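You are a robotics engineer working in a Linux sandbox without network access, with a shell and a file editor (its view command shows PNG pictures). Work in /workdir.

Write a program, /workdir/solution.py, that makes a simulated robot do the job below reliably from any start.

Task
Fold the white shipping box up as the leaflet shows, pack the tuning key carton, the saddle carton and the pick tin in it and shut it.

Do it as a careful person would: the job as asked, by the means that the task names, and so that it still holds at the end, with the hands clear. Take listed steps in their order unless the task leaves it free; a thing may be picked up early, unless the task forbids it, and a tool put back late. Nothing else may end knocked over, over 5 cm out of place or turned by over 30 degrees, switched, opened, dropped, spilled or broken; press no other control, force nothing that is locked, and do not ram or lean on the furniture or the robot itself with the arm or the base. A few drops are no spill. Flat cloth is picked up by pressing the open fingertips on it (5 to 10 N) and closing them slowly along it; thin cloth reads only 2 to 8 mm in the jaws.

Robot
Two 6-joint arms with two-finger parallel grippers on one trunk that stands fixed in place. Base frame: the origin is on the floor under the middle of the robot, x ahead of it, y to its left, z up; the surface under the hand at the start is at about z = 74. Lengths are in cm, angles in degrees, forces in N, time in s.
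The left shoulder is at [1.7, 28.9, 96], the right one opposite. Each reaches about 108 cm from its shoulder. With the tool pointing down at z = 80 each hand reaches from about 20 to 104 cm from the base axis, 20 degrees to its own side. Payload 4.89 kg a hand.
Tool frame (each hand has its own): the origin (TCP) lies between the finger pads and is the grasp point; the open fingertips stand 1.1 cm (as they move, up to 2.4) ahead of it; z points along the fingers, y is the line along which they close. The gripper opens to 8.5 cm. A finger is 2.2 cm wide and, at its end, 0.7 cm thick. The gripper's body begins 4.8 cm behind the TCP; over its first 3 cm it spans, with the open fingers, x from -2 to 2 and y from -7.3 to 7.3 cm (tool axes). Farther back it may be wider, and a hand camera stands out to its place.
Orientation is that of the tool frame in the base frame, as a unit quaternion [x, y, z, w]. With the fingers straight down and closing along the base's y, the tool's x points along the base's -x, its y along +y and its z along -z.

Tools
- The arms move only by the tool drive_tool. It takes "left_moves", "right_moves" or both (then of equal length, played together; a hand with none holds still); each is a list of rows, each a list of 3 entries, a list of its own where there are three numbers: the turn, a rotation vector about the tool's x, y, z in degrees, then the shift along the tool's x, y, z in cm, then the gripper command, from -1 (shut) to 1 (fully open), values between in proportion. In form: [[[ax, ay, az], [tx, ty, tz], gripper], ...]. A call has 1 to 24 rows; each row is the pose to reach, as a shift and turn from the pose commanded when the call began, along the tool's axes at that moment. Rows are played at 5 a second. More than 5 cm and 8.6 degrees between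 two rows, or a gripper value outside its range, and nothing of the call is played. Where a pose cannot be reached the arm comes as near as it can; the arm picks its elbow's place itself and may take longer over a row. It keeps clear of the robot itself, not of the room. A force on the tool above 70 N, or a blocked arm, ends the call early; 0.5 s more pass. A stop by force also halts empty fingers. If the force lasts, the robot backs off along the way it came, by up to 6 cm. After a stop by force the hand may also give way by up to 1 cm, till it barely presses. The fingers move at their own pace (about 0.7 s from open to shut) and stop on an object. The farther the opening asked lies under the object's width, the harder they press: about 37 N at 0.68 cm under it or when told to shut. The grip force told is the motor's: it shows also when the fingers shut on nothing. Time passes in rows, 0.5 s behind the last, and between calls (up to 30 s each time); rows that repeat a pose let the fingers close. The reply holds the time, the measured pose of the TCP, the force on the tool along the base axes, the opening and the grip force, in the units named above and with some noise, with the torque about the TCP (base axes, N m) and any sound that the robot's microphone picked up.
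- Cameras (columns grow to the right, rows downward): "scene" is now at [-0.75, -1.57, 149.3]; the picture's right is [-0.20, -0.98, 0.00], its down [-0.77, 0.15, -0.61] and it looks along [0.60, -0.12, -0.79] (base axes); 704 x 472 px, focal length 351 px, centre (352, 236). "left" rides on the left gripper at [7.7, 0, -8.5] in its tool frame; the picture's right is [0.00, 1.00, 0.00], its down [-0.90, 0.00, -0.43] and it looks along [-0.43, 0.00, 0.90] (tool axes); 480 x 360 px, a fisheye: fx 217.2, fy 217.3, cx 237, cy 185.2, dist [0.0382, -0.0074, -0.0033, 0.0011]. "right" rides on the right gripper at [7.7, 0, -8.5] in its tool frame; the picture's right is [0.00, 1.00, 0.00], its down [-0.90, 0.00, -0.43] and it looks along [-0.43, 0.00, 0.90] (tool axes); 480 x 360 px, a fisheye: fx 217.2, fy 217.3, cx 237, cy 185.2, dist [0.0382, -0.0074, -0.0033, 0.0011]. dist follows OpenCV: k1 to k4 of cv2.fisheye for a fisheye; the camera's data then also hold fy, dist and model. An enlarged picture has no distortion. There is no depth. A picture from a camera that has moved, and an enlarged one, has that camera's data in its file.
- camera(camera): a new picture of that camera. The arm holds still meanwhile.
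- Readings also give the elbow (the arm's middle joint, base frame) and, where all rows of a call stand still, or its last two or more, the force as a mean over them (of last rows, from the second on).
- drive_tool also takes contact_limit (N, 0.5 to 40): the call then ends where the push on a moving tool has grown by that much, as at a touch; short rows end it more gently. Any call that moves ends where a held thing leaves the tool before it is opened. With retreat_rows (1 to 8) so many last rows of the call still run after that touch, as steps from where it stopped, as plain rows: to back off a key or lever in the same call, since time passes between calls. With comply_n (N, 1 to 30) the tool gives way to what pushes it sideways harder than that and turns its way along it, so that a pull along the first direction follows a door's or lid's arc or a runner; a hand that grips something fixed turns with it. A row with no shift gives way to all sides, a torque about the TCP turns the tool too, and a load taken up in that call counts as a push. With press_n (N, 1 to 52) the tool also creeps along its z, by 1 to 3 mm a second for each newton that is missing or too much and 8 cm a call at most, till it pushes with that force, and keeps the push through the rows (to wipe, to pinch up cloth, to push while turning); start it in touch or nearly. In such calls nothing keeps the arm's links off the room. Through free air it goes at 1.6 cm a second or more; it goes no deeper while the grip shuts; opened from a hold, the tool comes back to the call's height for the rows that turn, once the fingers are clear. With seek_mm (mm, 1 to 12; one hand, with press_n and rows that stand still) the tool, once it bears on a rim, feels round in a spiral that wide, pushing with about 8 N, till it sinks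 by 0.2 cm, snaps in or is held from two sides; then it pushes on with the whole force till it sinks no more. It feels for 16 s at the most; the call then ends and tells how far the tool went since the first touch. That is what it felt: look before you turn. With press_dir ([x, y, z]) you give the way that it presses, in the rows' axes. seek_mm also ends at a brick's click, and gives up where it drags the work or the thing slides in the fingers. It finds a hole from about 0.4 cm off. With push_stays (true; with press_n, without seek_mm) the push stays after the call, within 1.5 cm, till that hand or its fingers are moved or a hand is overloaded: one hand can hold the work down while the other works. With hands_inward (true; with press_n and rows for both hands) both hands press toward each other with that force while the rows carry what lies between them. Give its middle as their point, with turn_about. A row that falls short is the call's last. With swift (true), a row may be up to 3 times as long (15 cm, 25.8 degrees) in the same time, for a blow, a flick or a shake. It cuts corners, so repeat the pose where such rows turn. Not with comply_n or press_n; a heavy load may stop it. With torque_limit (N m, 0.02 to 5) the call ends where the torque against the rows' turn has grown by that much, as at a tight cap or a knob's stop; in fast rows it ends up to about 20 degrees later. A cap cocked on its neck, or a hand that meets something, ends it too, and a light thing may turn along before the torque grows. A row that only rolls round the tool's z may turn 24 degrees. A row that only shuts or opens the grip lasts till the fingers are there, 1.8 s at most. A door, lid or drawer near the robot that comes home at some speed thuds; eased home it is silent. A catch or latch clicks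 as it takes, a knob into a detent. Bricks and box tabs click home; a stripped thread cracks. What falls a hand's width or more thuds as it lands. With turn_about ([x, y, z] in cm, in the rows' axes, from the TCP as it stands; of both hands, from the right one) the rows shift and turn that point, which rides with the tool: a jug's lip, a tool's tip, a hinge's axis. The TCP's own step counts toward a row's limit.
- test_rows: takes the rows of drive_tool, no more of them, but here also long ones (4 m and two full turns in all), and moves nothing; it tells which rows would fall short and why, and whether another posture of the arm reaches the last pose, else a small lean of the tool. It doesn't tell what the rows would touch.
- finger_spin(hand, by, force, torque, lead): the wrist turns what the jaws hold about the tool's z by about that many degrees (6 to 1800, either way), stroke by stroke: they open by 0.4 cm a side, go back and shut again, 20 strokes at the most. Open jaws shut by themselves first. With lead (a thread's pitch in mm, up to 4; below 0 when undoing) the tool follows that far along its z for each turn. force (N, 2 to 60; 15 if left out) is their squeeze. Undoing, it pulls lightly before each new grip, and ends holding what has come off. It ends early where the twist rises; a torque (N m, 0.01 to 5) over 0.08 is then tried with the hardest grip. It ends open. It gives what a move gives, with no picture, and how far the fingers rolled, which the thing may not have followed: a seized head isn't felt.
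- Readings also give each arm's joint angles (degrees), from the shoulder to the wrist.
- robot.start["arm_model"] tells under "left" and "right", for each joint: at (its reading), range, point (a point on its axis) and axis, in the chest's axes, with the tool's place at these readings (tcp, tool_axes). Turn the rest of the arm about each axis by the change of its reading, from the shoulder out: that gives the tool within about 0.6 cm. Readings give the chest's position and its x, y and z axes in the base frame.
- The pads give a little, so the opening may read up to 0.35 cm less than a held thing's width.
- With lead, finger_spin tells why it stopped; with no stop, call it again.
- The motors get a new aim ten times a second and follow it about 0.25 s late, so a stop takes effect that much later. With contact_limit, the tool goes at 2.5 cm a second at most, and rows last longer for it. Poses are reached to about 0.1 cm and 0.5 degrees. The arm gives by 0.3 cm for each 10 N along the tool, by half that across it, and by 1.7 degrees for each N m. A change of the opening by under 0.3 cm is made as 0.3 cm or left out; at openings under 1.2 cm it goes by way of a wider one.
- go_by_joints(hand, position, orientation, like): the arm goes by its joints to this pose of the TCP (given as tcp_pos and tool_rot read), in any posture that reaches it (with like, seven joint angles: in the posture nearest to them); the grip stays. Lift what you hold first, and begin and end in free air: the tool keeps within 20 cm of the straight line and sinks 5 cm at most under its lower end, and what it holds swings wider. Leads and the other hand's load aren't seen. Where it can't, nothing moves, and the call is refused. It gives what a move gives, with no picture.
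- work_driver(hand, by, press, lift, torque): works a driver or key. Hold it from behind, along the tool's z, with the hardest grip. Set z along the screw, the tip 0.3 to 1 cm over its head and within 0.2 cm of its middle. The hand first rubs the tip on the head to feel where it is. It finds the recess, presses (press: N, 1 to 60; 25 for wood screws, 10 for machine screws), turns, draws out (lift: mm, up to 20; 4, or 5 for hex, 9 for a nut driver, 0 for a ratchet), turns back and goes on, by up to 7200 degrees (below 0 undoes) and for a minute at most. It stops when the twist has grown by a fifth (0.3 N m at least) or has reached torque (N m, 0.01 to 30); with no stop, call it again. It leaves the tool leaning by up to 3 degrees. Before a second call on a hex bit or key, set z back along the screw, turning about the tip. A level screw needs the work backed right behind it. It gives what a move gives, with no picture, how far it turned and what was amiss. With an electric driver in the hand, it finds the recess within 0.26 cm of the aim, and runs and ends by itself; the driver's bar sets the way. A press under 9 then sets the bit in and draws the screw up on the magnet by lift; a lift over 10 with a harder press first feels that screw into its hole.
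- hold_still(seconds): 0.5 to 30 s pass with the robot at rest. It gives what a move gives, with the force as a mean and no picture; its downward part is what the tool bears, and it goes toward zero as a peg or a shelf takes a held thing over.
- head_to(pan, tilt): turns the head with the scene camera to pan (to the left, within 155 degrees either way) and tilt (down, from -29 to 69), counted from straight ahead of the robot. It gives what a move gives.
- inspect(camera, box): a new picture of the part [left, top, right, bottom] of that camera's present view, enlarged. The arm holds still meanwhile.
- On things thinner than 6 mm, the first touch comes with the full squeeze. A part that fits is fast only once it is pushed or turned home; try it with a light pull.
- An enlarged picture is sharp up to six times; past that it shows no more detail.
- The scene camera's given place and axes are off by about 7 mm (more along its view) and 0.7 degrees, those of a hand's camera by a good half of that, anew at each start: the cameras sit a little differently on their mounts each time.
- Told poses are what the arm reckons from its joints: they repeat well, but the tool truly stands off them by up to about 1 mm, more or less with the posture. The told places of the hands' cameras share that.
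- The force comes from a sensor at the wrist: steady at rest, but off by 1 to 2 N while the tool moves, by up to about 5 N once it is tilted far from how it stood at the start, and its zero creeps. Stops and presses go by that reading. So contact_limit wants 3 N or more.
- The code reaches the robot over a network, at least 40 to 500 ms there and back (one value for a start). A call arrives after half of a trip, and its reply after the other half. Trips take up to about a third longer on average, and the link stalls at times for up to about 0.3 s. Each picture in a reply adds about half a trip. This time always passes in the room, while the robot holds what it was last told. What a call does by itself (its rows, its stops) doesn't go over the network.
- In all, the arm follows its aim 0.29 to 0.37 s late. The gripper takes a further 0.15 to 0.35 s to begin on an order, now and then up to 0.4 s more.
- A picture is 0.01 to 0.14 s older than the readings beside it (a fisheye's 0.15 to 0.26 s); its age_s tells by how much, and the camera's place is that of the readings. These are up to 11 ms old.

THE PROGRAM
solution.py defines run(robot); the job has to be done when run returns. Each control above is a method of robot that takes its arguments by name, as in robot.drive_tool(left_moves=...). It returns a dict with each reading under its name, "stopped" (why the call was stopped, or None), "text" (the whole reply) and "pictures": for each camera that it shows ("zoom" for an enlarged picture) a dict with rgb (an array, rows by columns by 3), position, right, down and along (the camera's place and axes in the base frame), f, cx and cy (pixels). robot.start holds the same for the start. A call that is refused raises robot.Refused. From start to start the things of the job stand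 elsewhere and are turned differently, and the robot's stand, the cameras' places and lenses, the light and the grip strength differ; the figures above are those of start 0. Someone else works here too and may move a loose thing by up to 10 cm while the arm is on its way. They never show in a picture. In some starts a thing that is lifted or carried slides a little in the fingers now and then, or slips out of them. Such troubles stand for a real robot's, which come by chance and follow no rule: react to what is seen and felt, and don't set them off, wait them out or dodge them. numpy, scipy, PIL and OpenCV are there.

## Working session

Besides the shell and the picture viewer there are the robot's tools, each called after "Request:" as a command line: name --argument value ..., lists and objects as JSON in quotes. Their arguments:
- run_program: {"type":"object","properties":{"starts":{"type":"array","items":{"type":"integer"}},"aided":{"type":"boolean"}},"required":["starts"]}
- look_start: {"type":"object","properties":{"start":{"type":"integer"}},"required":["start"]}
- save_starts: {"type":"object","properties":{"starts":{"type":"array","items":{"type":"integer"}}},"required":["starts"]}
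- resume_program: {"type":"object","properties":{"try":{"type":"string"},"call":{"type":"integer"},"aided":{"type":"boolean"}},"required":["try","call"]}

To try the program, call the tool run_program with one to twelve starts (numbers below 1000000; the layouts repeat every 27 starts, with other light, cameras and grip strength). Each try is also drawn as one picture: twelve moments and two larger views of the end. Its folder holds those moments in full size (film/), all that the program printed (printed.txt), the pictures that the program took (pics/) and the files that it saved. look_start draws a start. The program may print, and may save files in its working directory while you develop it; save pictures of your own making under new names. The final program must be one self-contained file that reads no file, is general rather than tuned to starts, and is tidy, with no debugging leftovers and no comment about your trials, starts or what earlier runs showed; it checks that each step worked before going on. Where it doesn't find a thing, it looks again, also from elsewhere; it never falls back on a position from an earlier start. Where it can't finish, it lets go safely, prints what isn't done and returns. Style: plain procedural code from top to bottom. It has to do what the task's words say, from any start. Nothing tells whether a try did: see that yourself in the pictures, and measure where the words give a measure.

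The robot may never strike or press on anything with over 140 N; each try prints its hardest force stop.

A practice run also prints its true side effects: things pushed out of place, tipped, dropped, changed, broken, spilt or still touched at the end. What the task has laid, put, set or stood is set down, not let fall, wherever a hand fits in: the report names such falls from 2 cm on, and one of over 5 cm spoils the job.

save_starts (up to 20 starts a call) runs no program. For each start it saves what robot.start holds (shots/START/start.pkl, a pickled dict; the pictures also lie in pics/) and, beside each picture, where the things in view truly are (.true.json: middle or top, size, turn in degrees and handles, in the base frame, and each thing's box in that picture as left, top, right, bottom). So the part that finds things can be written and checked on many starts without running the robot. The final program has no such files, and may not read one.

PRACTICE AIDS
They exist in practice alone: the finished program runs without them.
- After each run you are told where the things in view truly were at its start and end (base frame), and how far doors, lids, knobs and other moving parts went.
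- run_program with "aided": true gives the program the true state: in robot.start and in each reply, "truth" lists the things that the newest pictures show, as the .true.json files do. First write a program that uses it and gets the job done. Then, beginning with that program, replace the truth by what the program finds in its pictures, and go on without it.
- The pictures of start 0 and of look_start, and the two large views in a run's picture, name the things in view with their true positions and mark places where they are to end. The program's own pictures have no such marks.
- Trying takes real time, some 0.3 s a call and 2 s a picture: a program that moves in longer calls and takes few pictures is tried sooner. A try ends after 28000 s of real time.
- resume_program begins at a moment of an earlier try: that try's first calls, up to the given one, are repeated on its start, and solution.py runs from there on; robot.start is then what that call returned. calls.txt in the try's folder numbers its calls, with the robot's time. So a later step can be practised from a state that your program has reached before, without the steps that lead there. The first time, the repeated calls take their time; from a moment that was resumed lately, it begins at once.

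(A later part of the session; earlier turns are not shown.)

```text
  File "solution.py", line 468, in calibrate_cameras
    find_blank()
    ~~~~~~~~~~^^
  File "solution.py", line 458, in find_blank
    S["box"] = fit_box(lying(BLANK), pictures, rough)[0]
               ~~~~~~~^^^^^^^^^^^^^^^^^^^^^^^^^^^^^^^
  File "solution.py", line 1471, in fit_box
    r=_fit_box(*a);S['sup']=r[2];S.setdefault('fits',[]).append(f'{apart(r[0],S["box"]):.1f}/{r[1]}/{r[2]:.0f}');return r
                                                                              ~^^^^^^^
KeyError: 'box'

start 64: the program crashed; ended at 6 s after 3 calls; force stops 0; side effects: none; picture: runs/053_start64/film.png
truly, at the start (base frame, cm): white shipping box middle [49.0, -9.0, 74.1], turned 130.0 degrees; tuning key carton middle [88.5, 13.0, 75.2], turned 93.0 degrees; white shipping box inside top [48.8, -9.1, 74.3], turned 130.0 degrees; saddle carton middle [58.7, 17.4, 75.0], turned 164.0 degrees; pick tin middle [69.4, 6.3, 74.9], turned -94.0 degrees; folded yellow t-shirt middle [55.2, 35.5, 77.1], turned -89.0 degrees; folded yellow t-shirt middle [55.5, 36.0, 75.0], turned -91.0 degrees; box leaflet middle [87.7, -19.3, 87.3], turned -96.0 degrees; black power lead middle [65.0, -47.6, 74.3]; black power plug middle [54.4, -45.8, 74.6], turned -90.0 degrees; white shipping box left side middle [55.9, -17.2, 74.1], turned to -0.0 degrees (shut 90.0, open 0.0); black power plug middle [54.4, -49.4, 74.6], turned -90.0 degrees; white shipping box left back ear middle [48.1, -23.8, 74.1], turned to 0.0 degrees (shut 90.0, open 0.0); white shipping box left front ear middle [63.8, -10.6, 74.1], turned to -0.0 degrees (shut 90.0, open 0.0); black power lead middle [65.0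, -54.4, 74.3]; black power plug middle [54.4, -52.6, 74.6], turned -90.0 degrees
truly, at the end (base frame, cm): white shipping box middle [49.0, -9.0, 74.1], turned 130.0 degrees; tuning key carton middle [88.5, 13.0, 75.2], turned 93.0 degrees; white shipping box inside top [48.8, -9.1, 74.3], turned 130.0 degrees; saddle carton middle [58.7, 17.4, 75.0], turned 164.0 degrees; pick tin middle [69.4, 6.3, 74.9], turned -94.0 degrees; folded yellow t-shirt middle [55.2, 35.5, 77.1], turned -89.0 degrees; folded yellow t-shirt middle [55.5, 36.0, 75.0], turned -91.0 degrees; black power plug middle [54.5, -63.0, 74.6], turned -90.0 degrees; black power plug middle [54.5, -59.4, 74.6], turned -90.0 degrees; black power plug middle [54.4, -56.2, 74.6], turned -90.0 degrees; black power plug middle [54.4, -52.6, 74.6], turned -90.0 degrees; black power plug middle [54.4, -49.4, 74.6], turned -90.0 degrees; black power plug middle [54.4, -45.8, 74.6], turned -90.0 degrees; black power lead middle [65.0, -61.2, 74.3]; black power lead middle [65.0, -54.4, 74.3]; black power lead middle [65.0, -47.6, 74.3]
truly, parts that move: white shipping box left side turns from 90 (shut) to 0 (open) degrees: -0 at the start, -0 to -0 on the way, -0 at the end; white shipping box left back ear turns from 90 (shut) to 0 (open) degrees: 0 at the start, 0 to 0 on the way, 0 at the end; white shipping box left front ear turns from 90 (shut) to 0 (open) degrees: -0 at the start, -0 to -0 on the way, -0 at the end
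Traceback (most recent call last):
  File "solution.py", line 1521, in run
    def run(robot): _run(_Robot(robot))
                    ~~~~^^^^^^^^^^^^^^^
  File "solution.py", line 1429, in run
    steps[0][1]()
    ~~~~~~~~~~~^^
  File "solution.py", line 1384, in survey
    calibrate_cameras()
    ~~~~~~~~~~~~~~~~~^^
  File "solution.py", line 1484, in calibrate_cameras
    _cal();print(f"[{S['robot'].n}] calibrated",S['box'],wrapped(S['box']-_tb()) if T else '',*S['fix'].values())
    ~~~~^^
  File "solution.py", line 468, in calibrate_cameras
    find_blank()
    ~~~~~~~~~~^^
  File "solution.py", line 458, in find_blank
    S["box"] = fit_box(lying(BLANK), pictures, rough)[0]
               ~~~~~~~^^^^^^^^^^^^^^^^^^^^^^^^^^^^^^^
  File "solution.py", line 1471, in fit_box
    r=_fit_box(*a);S['sup']=r[2];S.setdefault('fits',[]).append(f'{apart(r[0],S["box"]):.1f}/{r[1]}/{r[2]:.0f}');return r
                                                                              ~^^^^^^^
KeyError: 'box'

start 27: the program crashed; ended at 4 s after 3 calls; force stops 0; side effects: none; picture: runs/053_start27/film.png
truly, at the start (base frame, cm): white shipping box middle [58.6, -21.7, 74.1], turned 139.0 degrees; tuning key carton middle [64.3, 5.1, 75.2], turned -39.0 degrees; white shipping box inside top [58.5, -21.8, 74.3], turned 139.0 degrees; saddle carton middle [49.3, 3.9, 75.0], turned 115.0 degrees; pick tin middle [78.4, 16.6, 74.9], turned -131.0 degrees; white shipping box back wall middle [51.8, -29.5, 74.1], turned to -0.0 degrees (shut 90.0, open 0.0); white shipping box lid middle [45.4, -36.9, 74.1], turned to 0.0 degrees (shut 90.0, open 0.0); white shipping box left lid wing middle [52.6, -43.5, 74.1], turned to 0.0 degrees (shut 90.0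, open 0.0); white shipping box left back ear middle [60.1, -36.5, 74.1], turned to 0.0 degrees (shut 90.0, open 0.0); white shipping box right lid wing middle [37.9, -30.8, 74.1], turned to 0.0 degrees (shut 90.0, open 0.0); white shipping box right back ear middle [43.7, -22.4, 74.1], turned to 0.0 degrees (shut 90.0, open 0.0); white shipping box lid flap middle [39.3, -44.0, 74.1], turned to 0.0 degrees (shut 90.0, open 0.0); folded yellow t-shirt middle [55.2, 30.5, 77.1], turned -89.0 degrees; black power plug middle [54.4, -50.8, 74.6], turned -90.0 degrees; white shipping box left side middle [66.8, -28.8, 74.1], turned to -0.0 degrees (shut 90.0, open 0.0); folded yellow t-shirt middle [55.5, 31.0, 75.0], turned -91.0 degrees
truly, at the end (base frame, cm): white shipping box middle [58.6, -21.7, 74.1], turned 139.0 degrees; tuning key carton middle [64.3, 5.1, 75.2], turned -39.0 degrees; white shipping box inside top [58.5, -21.8, 74.3], turned 139.0 degrees; saddle carton middle [49.3, 3.9, 75.0], turned 115.0 degrees; pick tin middle [78.4, 16.6, 74.9], turned -131.0 degrees; folded yellow t-shirt middle [55.2, 30.5, 77.1], turned -89.0 degrees; black power plug middle [54.5, -64.4, 74.6], turned -90.0 degrees; black power plug middle [54.5, -61.2, 74.6], turned -90.0 degrees; black power plug middle [54.5, -68.0, 74.6], turned -90.0 degrees; black power plug middle [54.5, -57.6, 74.6], turned -90.0 degrees; folded yellow t-shirt middle [55.5, 31.0, 75.0], turned -91.0 degrees; black power plug middle [54.4, -54.4, 74.6], turned -90.0 degrees; black power plug middle [54.4, -50.8, 74.6], turned -90.0 degrees; white shipping box lid flap middle [39.3, -44.0, 74.1], turned to 0.0 degrees (shut 90.0, open 0.0); white shipping box left lid wing middle [52.6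, -43.5, 74.1], turned to 0.0 degrees (shut 90.0, open 0.0); black power lead middle [65.0, -66.2, 74.3]
truly, parts that move: white shipping box back wall turns from 90 (shut) to 0 (open) degrees: -0 at the start, -0 to -0 on the way, -0 at the end; white shipping box lid turns from 90 (shut) to 0 (open) degrees: 0 at the start, 0 to 0 on the way, 0 at the end; white shipping box left lid wing turns from 90 (shut) to 0 (open) degrees: 0 at the start, 0 to 0 on the way, 0 at the end; white shipping box left back ear turns from 90 (shut) to 0 (open) degrees: 0 at the start, 0 to 0 on the way, 0 at the end; white shipping box right lid wing turns from 90 (shut) to 0 (open) degrees: 0 at the start, 0 to 0 on the way, 0 at the end; white shipping box right back ear turns from 90 (shut) to 0 (open) degrees: 0 at the start, 0 to 0 on the way, 0 at the end; white shipping box lid flap turns from 90 (shut) to 0 (open) degrees: 0 at the start, 0 to 0 on the way, 0 at the end; white shipping box left side turns from 90 (shut) to 0 (open) degrees: -0 at the start, -0 to -0 on the way, -0 at the end
Traceback (most recent call last):
  File "solution.py", line 1521, in run
    def run(robot): _run(_Robot(robot))
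                    ~~~~^^^^^^^^^^^^^^^
  File "solution.py", line 1429, in run
    steps[0][1]()
    ~~~~~~~~~~~^^
  File "solution.py", line 1384, in survey
    calibrate_cameras()
    ~~~~~~~~~~~~~~~~~^^
  File "solution.py", line 1484, in calibrate_cameras
    _cal();print(f"[{S['robot'].n}] calibrated",S['box'],wrapped(S['box']-_tb()) if T else '',*S['fix'].values())
    ~~~~^^
  File "solution.py", line 468, in calibrate_cameras
    find_blank()
    ~~~~~~~~~~^^
  File "solution.py", line 458, in find_blank
    S["box"] = fit_box(lying(BLANK), pictures, rough)[0]
               ~~~~~~~^^^^^^^^^^^^^^^^^^^^^^^^^^^^^^^
  File "solution.py", line 1471, in fit_box
    r=_fit_box(*a);S['sup']=r[2];S.setdefault('fits',[]).append(f'{apart(r[0],S["box"]):.1f}/{r[1]}/{r[2]:.0f}');return r
                                                                              ~^^^^^^^
KeyError: 'box'
```

```bash
cd /workdir && cat dev/hook.py && cat dev/build.sh && wc -l dev/p*.py
```

```text
# ======== DEV HOOK ========
np.set_printoptions(precision=2,suppress=True,linewidth=220)
T={}
import builtins
def print(*a):
    with open('log.txt','a') as f: builtins.print(*a,file=f)
    if str(a[0])[:4] in('Stop','The ') or VERBOSE: builtins.print(*a)
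def _note(r):
    for t in r.get('truth',[]): T[t['name'].replace('white shipping box','').strip() or 'box']=dict(t,time=r.get('time_s',getattr(S.get('robot'),'t',0)))
class _Robot:
    def __init__(s,r): s.r=r;s.start=r.start;s.Refused=r.Refused;s.n=0;s.t=0;_note(r.start)
    def __getattr__(s,n):
        def f(**k):
            r=getattr(s.r,n)(**k);s.n+=1;_note(r);s.t=r.get('time_s',s.t)
            x=[l for l in r['text'].split('\n') if 'heard' in l.lower() or 'short' in l.lower()]
            if x or (r['stopped'] and not('contact_limit' in k and 'as was asked' in r['stopped'] and s.quiet())): print(f'    [{s.n}] {(r["stopped"] or "")[:90]}',*[l[:100] for l in x],s.where())
            return r
        return f
    def where(s):
        import traceback
        return '>'.join(f'{f.name}:{f.lineno}' for f in traceback.extract_stack() if 'solution' in f.filename and f.name[0]!='_' and f.name not in('move','go','run','persist','f','where'))
    def quiet(s): return 'pad_by_edge' in s.where() or 'set_down' in s.where() or '>drag' in s.where()
def _tb(): return vec(*T['box']['centre'][:2],T['box']['yaw']) if 'box' in T else None
def _angles(*names): return ' '.join(f"{k}={t['now']:.0f}" for k,t in T.items() if 'now' in t and abs(t['now'])>.8 and any(n in k for n in names) and t['time']>S['robot'].t-1.5)
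_track=track
def track(edges,*c):
    S['fits']=[]
    try: m=_track(edges,*c)
    finally: print(f"TRACK [{S['robot'].n}]",S['robot'].where().split('>')[-2].split(':')[0],*S['fits'])
    e=wrapped(S['box']-_tb()) if T else ''
    if (m>.4 and 'push_blank' not in S['robot'].where()) or (T and (np.abs(e)>(.4,.4,1.2)).any()) or VERBOSE: print(f"  [{S['robot'].n}] track {c} {S['box']} moved {m:.2f} err {e} sup {S.get('sup',0):.0f}",S['robot'].where().split('>')[-2:-1])
    return m
_fit_box=fit_box
def fit_box(*a):
    r=_fit_box(*a);S['sup']=r[2];S.setdefault('fits',[]).append(f'{apart(r[0],S["box"]):.1f}/{r[1]}/{r[2]:.0f}');return r
_persist=persist
def persist(what,step,*a):
    def _step(*a):
        S.pop('note',None);ok=step(*a);names={'side':['side'],'ear':['ear'],'front wall':['wall','side'],'tabs':['wall'],'lid':['lid','back wall'],'shutting':['wall','side'],'wing':['lid','back wall'],'flap':['lid','back wall']}
        n=[x for k,v in names.items() if k in what for x in v]
        if T and n: S['robot'].camera(camera='scene')
        print(f"[{S['robot'].n}] t={S['robot'].t:.0f} {what}{a if 'holding' not in what else ''}: {ok} {S.get('note','')}",_angles(*n))
        if T and 'packing' in what: t=T[a[0]];print('    in box',in_box(vec(*t['centre'])),wrapped(t['yaw']-S['box'][2],180),t['tilt'])
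        return ok
    _persist(what,_step,*a)
_cal=calibrate_cameras
def calibrate_cameras():
    _cal();print(f"[{S['robot'].n}] calibrated",S['box'],wrapped(S['box']-_tb()) if T else '',*S['fix'].values())
_push=push_blank
def push_blank(p,n):
    a=S['box'].copy();e=a
    for _ in range(n): e=pushed(e,p)[0]
    _push(p,n);print(f"  [{S['robot'].n}] push {p} {n}: {a} -> {S['box']} model {e} m={work_margin(S['box']):.1f}")
_see=see_item
def see_item(item,c):
    p,fl=_see(item,c);n=[k for k in ITEMS if ITEMS[k]['colour']==item['colour']][0]
    if 'grip_item' not in S['robot'].where() or p is None: print(f"  [{S['robot'].n}] see {n[:3]} {c} {p if p is None else np.round(p,1)} {'' if fl else 'NOTFLAT'}",*([np.round(p[:2]-T[n]['centre'][:2],1),'z',T[n]['centre'][2],'t',T[n]['tilt']] if T and p is not None and n in T else []))
    return p,fl
_pack=pack
def pack(n):
    _pack(n);t=T.get(n);print(f"[{S['robot'].n}] t={S['robot'].t:.0f} packed {n}",*([in_box(vec(*t['centre'])),round(wrapped(t['yaw']-S['box'][2],180)),t['tilt']] if t else []))
_drag=drag
def drag(p,g):
    print(f"  [{S['robot'].n}] drag {p[:2]} -> {g[:2]}");_drag(p,g)
_fetch=fetch
def fetch(i,p):
    r=_fetch(i,p);print(f"  [{S['robot'].n}] fetch {p} -> {r}");return r
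_shut=shut_lid
def shut_lid():
    r=_shut();print(f"[{S['robot'].n}] t={S['robot'].t:.0f} shut {r} {S.get('note')}",_angles('lid','back wall'));return r
_seat=see_in_hand
def see_in_hand(item):
    r=_seat(item)
    if r is None or (np.abs(r-(-.2,.4,1))>(.4,.5,4)).any(): print(f"  [{S['robot'].n}] in hand {r} w={reading('left','width')} f={reading('left','gripper_force')}")
    return r
_fc=force_change
def force_change(h,b):
    S['note']=r=round(float(_fc(h,b)),2);return r
def resume(robot,box,fix,**k):
    robot=_Robot(robot);S.clear();S.update(robot=robot,reply=robot.start,box=vec(*box),fix={c:vec(*f) for c,f in zip(HANDS+('scene',),fix)},**k)
    for hand in HANDS: S[hand] = (*measured(hand), float(reading(hand, "width")))
    return robot
_run=run
VERBOSE=False
def run(robot): _run(_Robot(robot))
#!/bin/sh
# build.sh [extra dev files] -> solution.py
cd /workdir; cat dev/p1_base.py dev/p2_move.py dev/p3_vision.py dev/p4_plan.py dev/p5_fold.py dev/p6_pack.py dev/p7_run.py "$@" > solution.py
   87 dev/p1_base.py
  163 dev/p2_move.py
  242 dev/p3_vision.py
  169 dev/p4_plan.py
  358 dev/p5_fold.py
  359 dev/p6_pack.py
   56 dev/p7_run.py
 1434 total
```

```bash
cd /workdir && sed -i 's/apart(r\[0\],S\["box"\])/apart(r[0],S.get("box",r[0]))/' dev/hook.py && cat dev/p1_base.py dev/p2_move.py dev/p3_vision.py
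```

```text
"""Fold the white shipping box, pack the two cartons and the tin, and shut it.

Lengths are in cm and angles in degrees. The box frame has its origin on the
table under the middle of the box floor, with u across the box, v toward the
lid and z up. The place of a thing on the table is (x, y, yaw). A hand pose is
(TCP position, rotation matrix, jaw opening) in the base frame.
"""
import re

import cv2
import numpy as np
from scipy.ndimage import distance_transform_edt, map_coordinates
from scipy.optimize import least_squares
from scipy.spatial.transform import Rotation

TABLE = 74.0
CARD = 0.3
U, V, UP = np.eye(3)
HANDS = ("left", "right")
CAMERAS = HANDS + ("scene",)
SHOULDER = {"left": (1.7, 28.9), "right": (1.7, -28.9)}
REACH_CENTRE = {"left": (0, 44.7), "right": (0, -44.7)}
PARKED = {"left": (45, 42, 100), "right": (42, -64, 100)}

# What is known so far: the last reply, the commanded poses, the cameras'
# corrections, the place of the box and the map of the table.
S = {}


class Trouble(Exception):
    """A step did not work."""


# ---------------------------------------------------------------- geometry

def vec(*values):
    return np.array(values, float)


def sin(angle):
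    return np.sin(np.radians(angle))


def cos(angle):
    return np.cos(np.radians(angle))


def turn_about(axis, angle):
    return Rotation.from_rotvec(axis * np.radians(angle)).as_matrix()


def angle_between(first, second):
    return np.degrees(Rotation.from_matrix(first.T @ second).magnitude())


def wrapped(angle, period=360):
    return (angle + period / 2) % period - period / 2


def placed(points, place):
    """Base-frame position of points of a thing; place may be an array of places."""
    place = np.asarray(place, float)
    shape = place.shape[:-1] + (1,) * (points.ndim - 1)
    x, y, yaw = (place[..., i].reshape(shape) for i in range(3))
    u, v, z = np.moveaxis(points, -1, 0)
    return np.stack(np.broadcast_arrays(x + u * cos(yaw) - v * sin(yaw),
                                        y + u * sin(yaw) + v * cos(yaw), TABLE + z), -1)


def box_axes():
    return turn_about(UP, S["box"][2])


def in_box(point):
    return box_axes().T @ (point - placed(np.zeros(3), S["box"]))


def apart(first, second):
    """How far two places of the box differ, as the mean gap of its two ends."""
    ends = vec((0, -16, 0), (0, 26, 0))
    return np.linalg.norm(placed(ends, first) - placed(ends, second), axis=-1).mean(-1)


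def place_grid(xs, ys, yaws):
    return np.stack(np.meshgrid(xs, ys, yaws, indexing="ij"), -1).reshape(-1, 3)


# ---------------------------------------------------------------- moving the hands

FINGERTIP = vec(*[(sx * x, sy * y, z) for x, y, z in ((0.8, 0.3, 0), (1.1, 0.3, -0.3), (0.65, 0.72, -0.6))
                  for sx in (-1, 1) for sy in (-1, 1)])


def reading(hand, name):
    return np.array(S["reply"][f"{hand}_{name}"], float)


def measured(hand):
    return reading(hand, "tcp_pos"), Rotation.from_quat(reading(hand, "tool_rot")).as_matrix()


def force_change(hand, before):
    return np.linalg.norm(reading(hand, "contact_force") - before)


def resync(hand):
    S[hand] = (*measured(hand), S[hand][2])


def wait(seconds):
    S["reply"] = S["robot"].hold_still(seconds=seconds)


def split_rows(paths, step, turn):
    """Cut the hands' paths into rows of at most step cm and turn degrees, played together."""
    rows, last = [], {hand: S[hand] for hand in paths}
    for poses in zip(*paths.values()):
        goal = dict(zip(paths, poses))
        count = int(np.ceil(max(max(np.linalg.norm(goal[hand][0] - last[hand][0]) / step,
                                    angle_between(last[hand][1], goal[hand][1]) / turn, 0.5)
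                                for hand in paths) - 1e-6))
        for share in np.arange(1, count + 1) / count:
            rows.append({})
            for hand in paths:
                (p0, r0, w0), (p1, r1, w1) = last[hand], goal[hand]
                part = Rotation.from_rotvec(share * Rotation.from_matrix(r0.T @ r1).as_rotvec())
                rows[-1][hand] = (p0 + share * (p1 - p0), r0 @ part.as_matrix(), w0 + share * (w1 - w0))
        last = goal
    return rows


def tool_row(start, pose):
    turn = Rotation.from_matrix(start[1].T @ pose[1]).as_rotvec(degrees=True)
    return [turn.tolist(), (start[1].T @ (pose[0] - start[0])).tolist(),
            float(np.clip(pose[2] / 4.25 - 1, -1, 1))]


def move(paths, step=4.0, turn=8.0, carrying=False, **options):
    """Drive hands through lists of poses. Gives False if a touch or a lost load ended it early."""
    rows = split_rows(paths, step, turn)
    while rows:
        count = 0
        while count < min(24, len(rows)) and all(angle_between(S[hand][1], pose[1]) < 160
                                                 for hand, pose in rows[count].items()):
            count += 1
        part, rows = rows[:count], rows[count:]
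        moves = {f"{hand}_moves": [tool_row(S[hand], row[hand]) for row in part] for hand in paths}
        S["reply"] = S["robot"].drive_tool(**moves, **options)
        S.update(part[-1])
        stopped = S["reply"]["stopped"]
        for hand in paths:
            position, rotation = measured(hand)
            miss = max(np.linalg.norm(position - S[hand][0]), angle_between(rotation, S[hand][1]) / 5)
            loaded = np.linalg.norm(reading(hand, "contact_force")) > 7
            short = f"{hand} hand out of reach" in S["reply"]["text"]
            if stopped or short or "press_n" in options or (miss > 0.3 and not loaded):
                resync(hand)
            if miss > 2.5 and not stopped and "press_n" not in options:
                raise Trouble(f"the {hand} hand cannot get to where it is needed")
        if stopped and "held thing" in stopped and not carrying:
            row = re.search(r"row (\d+)", stopped)
            rows = part[int(row[1]) - 1 if row else -1:] + rows
            rows = split_rows({hand: [row[hand] for row in rows] for hand in paths}, step, turn)
        elif stopped and ("held thing" in stopped or "contact_limit" in options):
            return False
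        elif stopped:
            raise Trouble(stopped)
    return True


def go(hand, *poses, **options):
    return move({hand: poses}, **options)


def shifted(hand, shift, width=None):
    position, rotation, opening = S[hand]
    return position + shift, rotation, opening if width is None else width


def spare_reach(hand, points):
    """How much farther than these points the hand can go while it stands upright near the table."""
    return 97 - np.linalg.norm(points[..., :2] - REACH_CENTRE[hand], axis=-1)


def in_reach(hand, point, spare):
    """The point, drawn in toward the robot until the hand has this much reach to spare."""
    return point + vec(*(REACH_CENTRE[hand] - point[:2]), 0) * max(0, spare - spare_reach(hand, point)) / 97


def rise(hand, height):
    """Lift the hand until its TCP is at least this high over the table."""
    position, rotation, width = S[hand]
    if position[2] < TABLE + height - 0.3:
        go(hand, (in_reach(hand, vec(*position[:2], TABLE + height), 6), rotation, width))


def pointing_down(yaw):
    """Fingers down; at yaw 0 they close along y and the camera is on the robot's side."""
    return turn_about(UP, yaw) @ np.diag([-1.0, 1, -1])


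def park(hand):
    rise(hand, 22)
    go(hand, (vec(*PARKED[hand]), pointing_down(0), S[hand][2]))


def tip_length(width):
    """How far the fingertips stand ahead of the TCP at this opening."""
    return np.sqrt(5.75 ** 2 - (width / 2 - 0.57) ** 2) - 3.3


def tip_reach(rotation, direction):
    """How far the shut fingertips stand out from their middle in this direction."""
    return np.max(FINGERTIP @ rotation.T @ direction)


def lean(toward, angle, camera):
    """Tool axes in the box frame: leaning from upright toward a side, the camera on another."""
    z = -toward * sin(angle) - UP * cos(angle)
    x = camera - z * (camera @ z)
    x = x / np.linalg.norm(x)
    return np.column_stack([x, np.cross(z, x), z])


def at(point, rotation, width=0.0, finger=0):
    """The pose with the fingertips' middle, or the pad of finger +1 or -1, at a box-frame point."""
    rotation = box_axes() @ rotation
    tip = vec(0, finger * width / 2, tip_length(width))
    return placed(vec(*point), S["box"]) - rotation @ tip, rotation, width


def tip_now(hand, finger=0):
    position, rotation = measured(hand)
    width = S[hand][2]
    return in_box(position + rotation @ vec(0, finger * width / 2, tip_length(width)))


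def press(hand, force, direction=-UP, rows=4, **options):
    """Push along a box-frame direction from where the hand is."""
    direction = S[hand][1].T @ box_axes() @ direction
    go(hand, *[S[hand]] * rows, press_n=force, press_dir=direction.tolist(), **options)


def lift_off(hand, height):
    """End a push by lifting the hand."""
    resync(hand)
    go(hand, *[shifted(hand, height * UP)] * 2, step=2)
    resync(hand)


# ---------------------------------------------------------------- seeing the card

def outline(*lines, z=CARD, spacing=0.5):
    """Samples of card edges, given for u > 0 and mirrored.

    Each sample is three points: on the edge, 1 mm along it and 1 mm outside.
    """
    samples = []
    for line in lines:
        for start, end in zip(line, line[1:]):
            start, end = vec(*start, z), vec(*end, z)
            length = np.linalg.norm(end - start)
            along = (end - start) / length
            for s in np.linspace(0.35, length - 0.35, max(1, int(length / spacing))):
                point = start + s * along
                samples.append([point, point + 0.1 * along, point + 0.1 * np.cross(along, UP)])
    return np.concatenate([samples, np.multiply(samples, (-1, 1, 1))])


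FRONT = outline([(0, -18.7), (2.7, -18.7)], [(2.7, -19), (6.3, -19)],
                [(6.3, -18.7), (7.65, -18.7), (7.85, -13.6)])
SIDES = outline([(8.45, -13.33), (12.3, -13.33), (13.28, -11.2), (13.28, -7.3)],
                [(13.45, -7.3), (13.45, 7.3)],
                [(13.28, 7.3), (13.28, 11.2), (12.3, 13.33), (8.45, 13.33)])
WINGS = outline([(8.7, 13.8), (9.4, 14.2), (10.15, 15), (11, 16.2), (12.2, 18.55),
                 (12.2, 24.9), (7.7, 26.6)])
FLAP = outline([(7.2, 27.25), (6.1, 31.72), (0, 31.72)])
LID = np.concatenate([WINGS, FLAP])
ENDS = np.concatenate([FRONT, LID])
BLANK = np.concatenate([ENDS, SIDES])
FLOOR = outline([(8.15, -7.65), (8.15, 7.65)])


def corrected(picture, fix):
    """The picture with its camera shifted by fix[:3] and turned by fix[3:], in its own axes."""
    axes = np.column_stack([picture["right"], picture["down"], picture["along"]])
    right, down, along = (axes @ Rotation.from_rotvec(fix[3:], degrees=True).as_matrix()).T
    return dict(picture, position=picture["position"] + axes @ fix[:3],
                right=right, down=down, along=along)


def take(camera):
    picture = S["robot"].camera(camera=camera)["pictures"][camera]
    picture = dict(picture, camera=camera, rgb=picture["rgb"].astype(np.float32) + 1)
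    return corrected(picture, S["fix"][camera])


def project(picture, points):
    """Pixel (column, row) of base-frame points."""
    ray = points - picture["position"]
    x, y, z = ray @ picture["right"], ray @ picture["down"], ray @ picture["along"]
    if picture.get("model") == "fisheye":
        radius = np.hypot(x, y) + 1e-9
        angle = np.minimum(np.arctan2(radius, z), 1.5)
        scale = angle * np.polyval([*picture["dist"][::-1], 1], angle ** 2) / radius
    else:
        scale = 1 / np.maximum(z, 0.1)
    return np.stack([picture["cx"] - 0.5 + picture["f"] * scale * x,
                     picture["cy"] - 0.5 + picture.get("fy", picture["f"]) * scale * y], -1)


def channel(picture, index, pixels):
    return map_coordinates(picture["rgb"][..., index], [pixels[..., 1], pixels[..., 0]],
                           order=1, cval=1.0)


def card_on_wood(picture, inner, outer):
    """0..1: how clearly the inner pixels show white card and the outer ones wood."""
    red_in, blue_in, red_out, blue_out = (channel(picture, i, pixels)
                                          for pixels in (inner, outer) for i in (0, 2))
    brighter = np.log(blue_in / blue_out) / 0.5
    warmer = np.log(red_out / blue_out * blue_in / red_in) / 0.4
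    plausible = (blue_out > 15) & (red_in > 0.85 * blue_in) & (red_in < 1.5 * blue_in)
    return np.clip(np.minimum(brighter, warmer), 0, 1) * plausible


def edge_score(picture, edges, gap):
    """How well outlines, one per candidate, match the picture to within gap."""
    point, outward = edges[..., 0, :], 10 * gap * (edges[..., 2, :] - edges[..., 0, :])
    return card_on_wood(picture, project(picture, point - outward),
                        project(picture, point + outward)).sum(-1)


def find_edges(picture, pixels, span):
    """Look up to span cm to either side of projected edge samples for the real edge.

    Gives which were found, where, and the picture normals in cm per pixel.
    """
    point, along, outward = pixels[:, 0], pixels[:, 1] - pixels[:, 0], pixels[:, 2] - pixels[:, 0]
    normal = along[:, ::-1] * (1, -1) / (np.linalg.norm(along, axis=1, keepdims=True) + 1e-9)
    scale = 10 * (normal * outward).sum(1)
    normal, scale = normal * np.sign(scale)[:, None], np.abs(scale) + 1e-9
    steps = np.arange(-27, 27.1, 0.5)
    line = point[:, None] + steps[:, None] * normal[:, None]
    blue = channel(picture, 2, line)
    usable = card_on_wood(picture, line[:, :-10], line[:, 10:]) > 0.6
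    usable &= np.abs(steps[5:-5]) <= np.maximum(span * scale, 1.5)[:, None]
    best = ((blue[:, 4:-6] - blue[:, 6:-4]) * usable).argmax(1)
    rows = np.arange(len(best))
    window = blue[rows[:, None], best[:, None] + np.arange(11)]
    level = (window - window[:, -1:]) / (window[:, :1] - window[:, -1:] + 1e-6)
    offset = steps[best] + 0.5 * (np.clip(level, 0, 1).sum(1) - 0.5)
    found = usable[rows, best] & (scale > 1.5)
    return found, (point + offset[:, None] * normal)[found], (normal / scale[:, None])[found]


def fit_edges(model, guess, pictures, spans, pull=0.002):
    """Refine the parameters of model(parameters, picture), which gives projected edges.

    pull draws each parameter toward its guess. Gives the parameters and the
    Jacobian of the edge samples that match them.
    """
    best = guess = np.asarray(guess, float)
    pull = pull * np.ones(len(guess))
    for span in spans:
        seen = [find_edges(picture, model(best, picture), span) for picture in pictures]

        def misses(values):
            return np.concatenate([((model(values, picture)[found, 0] - pixels) * normals).sum(1)
                                   for picture, (found, pixels, normals) in zip(pictures, seen)])

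        for _ in range(4):
            miss = misses(best)
            jacobian = np.column_stack([misses(best + nudge) - miss for nudge in 0.01 * np.eye(len(best))]) / 0.01
            weighted = jacobian.T / (1 + (6 * miss / span) ** 2)
            best = best - np.linalg.solve(weighted @ jacobian + np.diag(pull),
                                          weighted @ miss + pull * (best - guess))
    return best, jacobian[np.abs(miss) < 0.12]


def search_box(edges, pictures, centre, radius, turn):
    """The place near centre at which the outline edges(picture) matches best."""
    for step, turn_step in ((2, 6), (0.6, 1.5)):
        offsets = np.arange(-radius, radius + 0.01, step)
        places = centre + place_grid(offsets, offsets, np.arange(-turn, turn + 0.01, turn_step))
        score = np.zeros(len(places))
        for picture in pictures:
            samples = edges(picture)
            samples = samples[::max(1, len(samples) // 40)]
            score += np.concatenate([edge_score(picture, placed(samples, part), 0.3 + 0.6 * step)
                                     for part in np.array_split(places, 20)])
        centre, radius, turn = places[score.argmax()], 1.5 * step, 1.5 * turn_step
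    return centre


def fit_box(edges, pictures, guess):
    """The place of the box, how many edge samples match it, and how many pin down its least certain direction."""
    def model(place, picture):
        return project(picture, placed(edges(picture), place))

    place, jacobian = fit_edges(model, guess, pictures, (1.5, 0.6, 0.3))
    jacobian = jacobian * (1, 1, 12)
    return place, len(jacobian), np.linalg.eigvalsh(jacobian.T @ jacobian)[0]


def lying(edges):
    """The outline of parts that lie flat, which is the same from every viewpoint."""
    return lambda picture: edges


def tray(picture, front=True):
    """The outline of the folded walls: the foot of those seen from outside, the top of those seen from inside."""
    sides = outline([(8.1, -7.3), (8.1, 7.3)], z=5.45), outline([(8.25, -7.3), (8.25, 7.3)], z=0.15)
    fronts = outline([(0, -7.7), (7.8, -7.7)], z=5.6), outline([(0, -7.6), (7.8, -7.6)], z=0.15)
    samples = []
    for (top, foot), grazing in ((sides, 5), (fronts, 0))[:1 + front]:
        outside = 10 * ((in_box(picture["position"]) - top[:, 0]) * (top[:, 2] - top[:, 0])).sum(1)
        samples += [top[outside < -grazing], foot[outside > 1]]
    return np.concatenate(samples)


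def locate(edges, cameras):
    """Fit the box to new pictures where it was, or wherever nearby it matches clearly better."""
    pictures = [take(camera) for camera in cameras]
    stayed = fit_box(edges, pictures, S["box"])
    elsewhere = fit_box(edges, pictures, search_box(edges, pictures, S["box"], 12, 30))
    return elsewhere if elsewhere[1] > 1.25 * stayed[1] else stayed


def track(edges, *cameras):
    """Update the place of the box and give how far it had moved. All cameras check a vague or surprising result."""
    wait(0.5)
    place, matched, support = locate(edges, cameras)
    if support < 8 or apart(place, S["box"]) > 2:
        place, matched, support = locate(edges, CAMERAS)
    moved = apart(place, S["box"])
    if matched < 20 + 4 * min(moved, 5) or (support < 8 and moved > 1):
        raise Trouble("the box is not to be seen")
    S["box"] = place
    return moved


def approach(hand, point, rotation, width, edges, *cameras):
    """Go to a pose over the box, again if the box turns out to have moved meanwhile."""
    for _ in range(4):
        go(hand, at(point, rotation, width))
        if track(edges, hand, *cameras) < 1.5:
            return
    raise Trouble("the box does not stay in its place")


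def find_blank():
    """Search the whole table for the flat blank, turning the head if it is not in view."""
    for pan, tilt in ((-10, 50), (-30, 55), (15, 55)):
        S["reply"] = S["robot"].head_to(pan=pan, tilt=tilt)
        pictures = [take("scene")]
        rough = search_box(lying(BLANK), pictures, vec(60, -15, 180), 34, 180)
        S["box"] = fit_box(lying(BLANK), pictures, rough)[0]
        if edge_score(pictures[0], placed(BLANK, S["box"]), 1) > 0.72 * len(BLANK):
            return
    raise Trouble("the flat box is not to be seen")


def calibrate_cameras():
    """Learn how each camera really sits from several views of the blank."""
    for _ in range(3):
        S["fix"] = {camera: np.zeros(6) for camera in CAMERAS}
        find_blank()
        pictures = [take("scene")]
        for hand, side in zip(HANDS, (1, -1)):
            middle = np.clip(placed(5 * V, S["box"]), (50, -15 + 8 * side, 0), (58, -5 + 5 * side, TABLE))
            for x, y, z, yaw in ((0, 14, 24, 0), (-4, -12, 24, 0), (0, -4, 20, -75), (0, 4, 20, 75)):
                go(hand, (middle + (x, side * y, z), pointing_down(side * yaw), 8.5))
                wait(0.5)
                pictures.append(take(hand))
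            park(hand)
        pictures.append(take("scene"))

        def model(values, picture):
            fix = values[3:].reshape(3, 6)[CAMERAS.index(picture["camera"])]
            return project(corrected(picture, fix), placed(BLANK, values[:3]))

        first, last = (fit_box(lying(BLANK), [pictures[i]], S["box"])[0] for i in (0, -1))
        start = fit_box(lying(BLANK), pictures[1:-1], search_box(lying(BLANK), pictures[1:-1], last, 4, 6))[0]
        values, matched = fit_edges(model, np.r_[start, np.zeros(18)], pictures[1:], (2.5, 1.2, 0.6, 0.3),
                                    np.repeat([0.001, 0.1], [3, 18]))
        if apart(first, last) < 0.6 and len(matched) > 2 * len(BLANK):
            S["box"], S["fix"] = values[:3], dict(zip(CAMERAS, values[3:].reshape(3, 6)))
            return
    raise Trouble("the cameras do not agree on where the box is")
```

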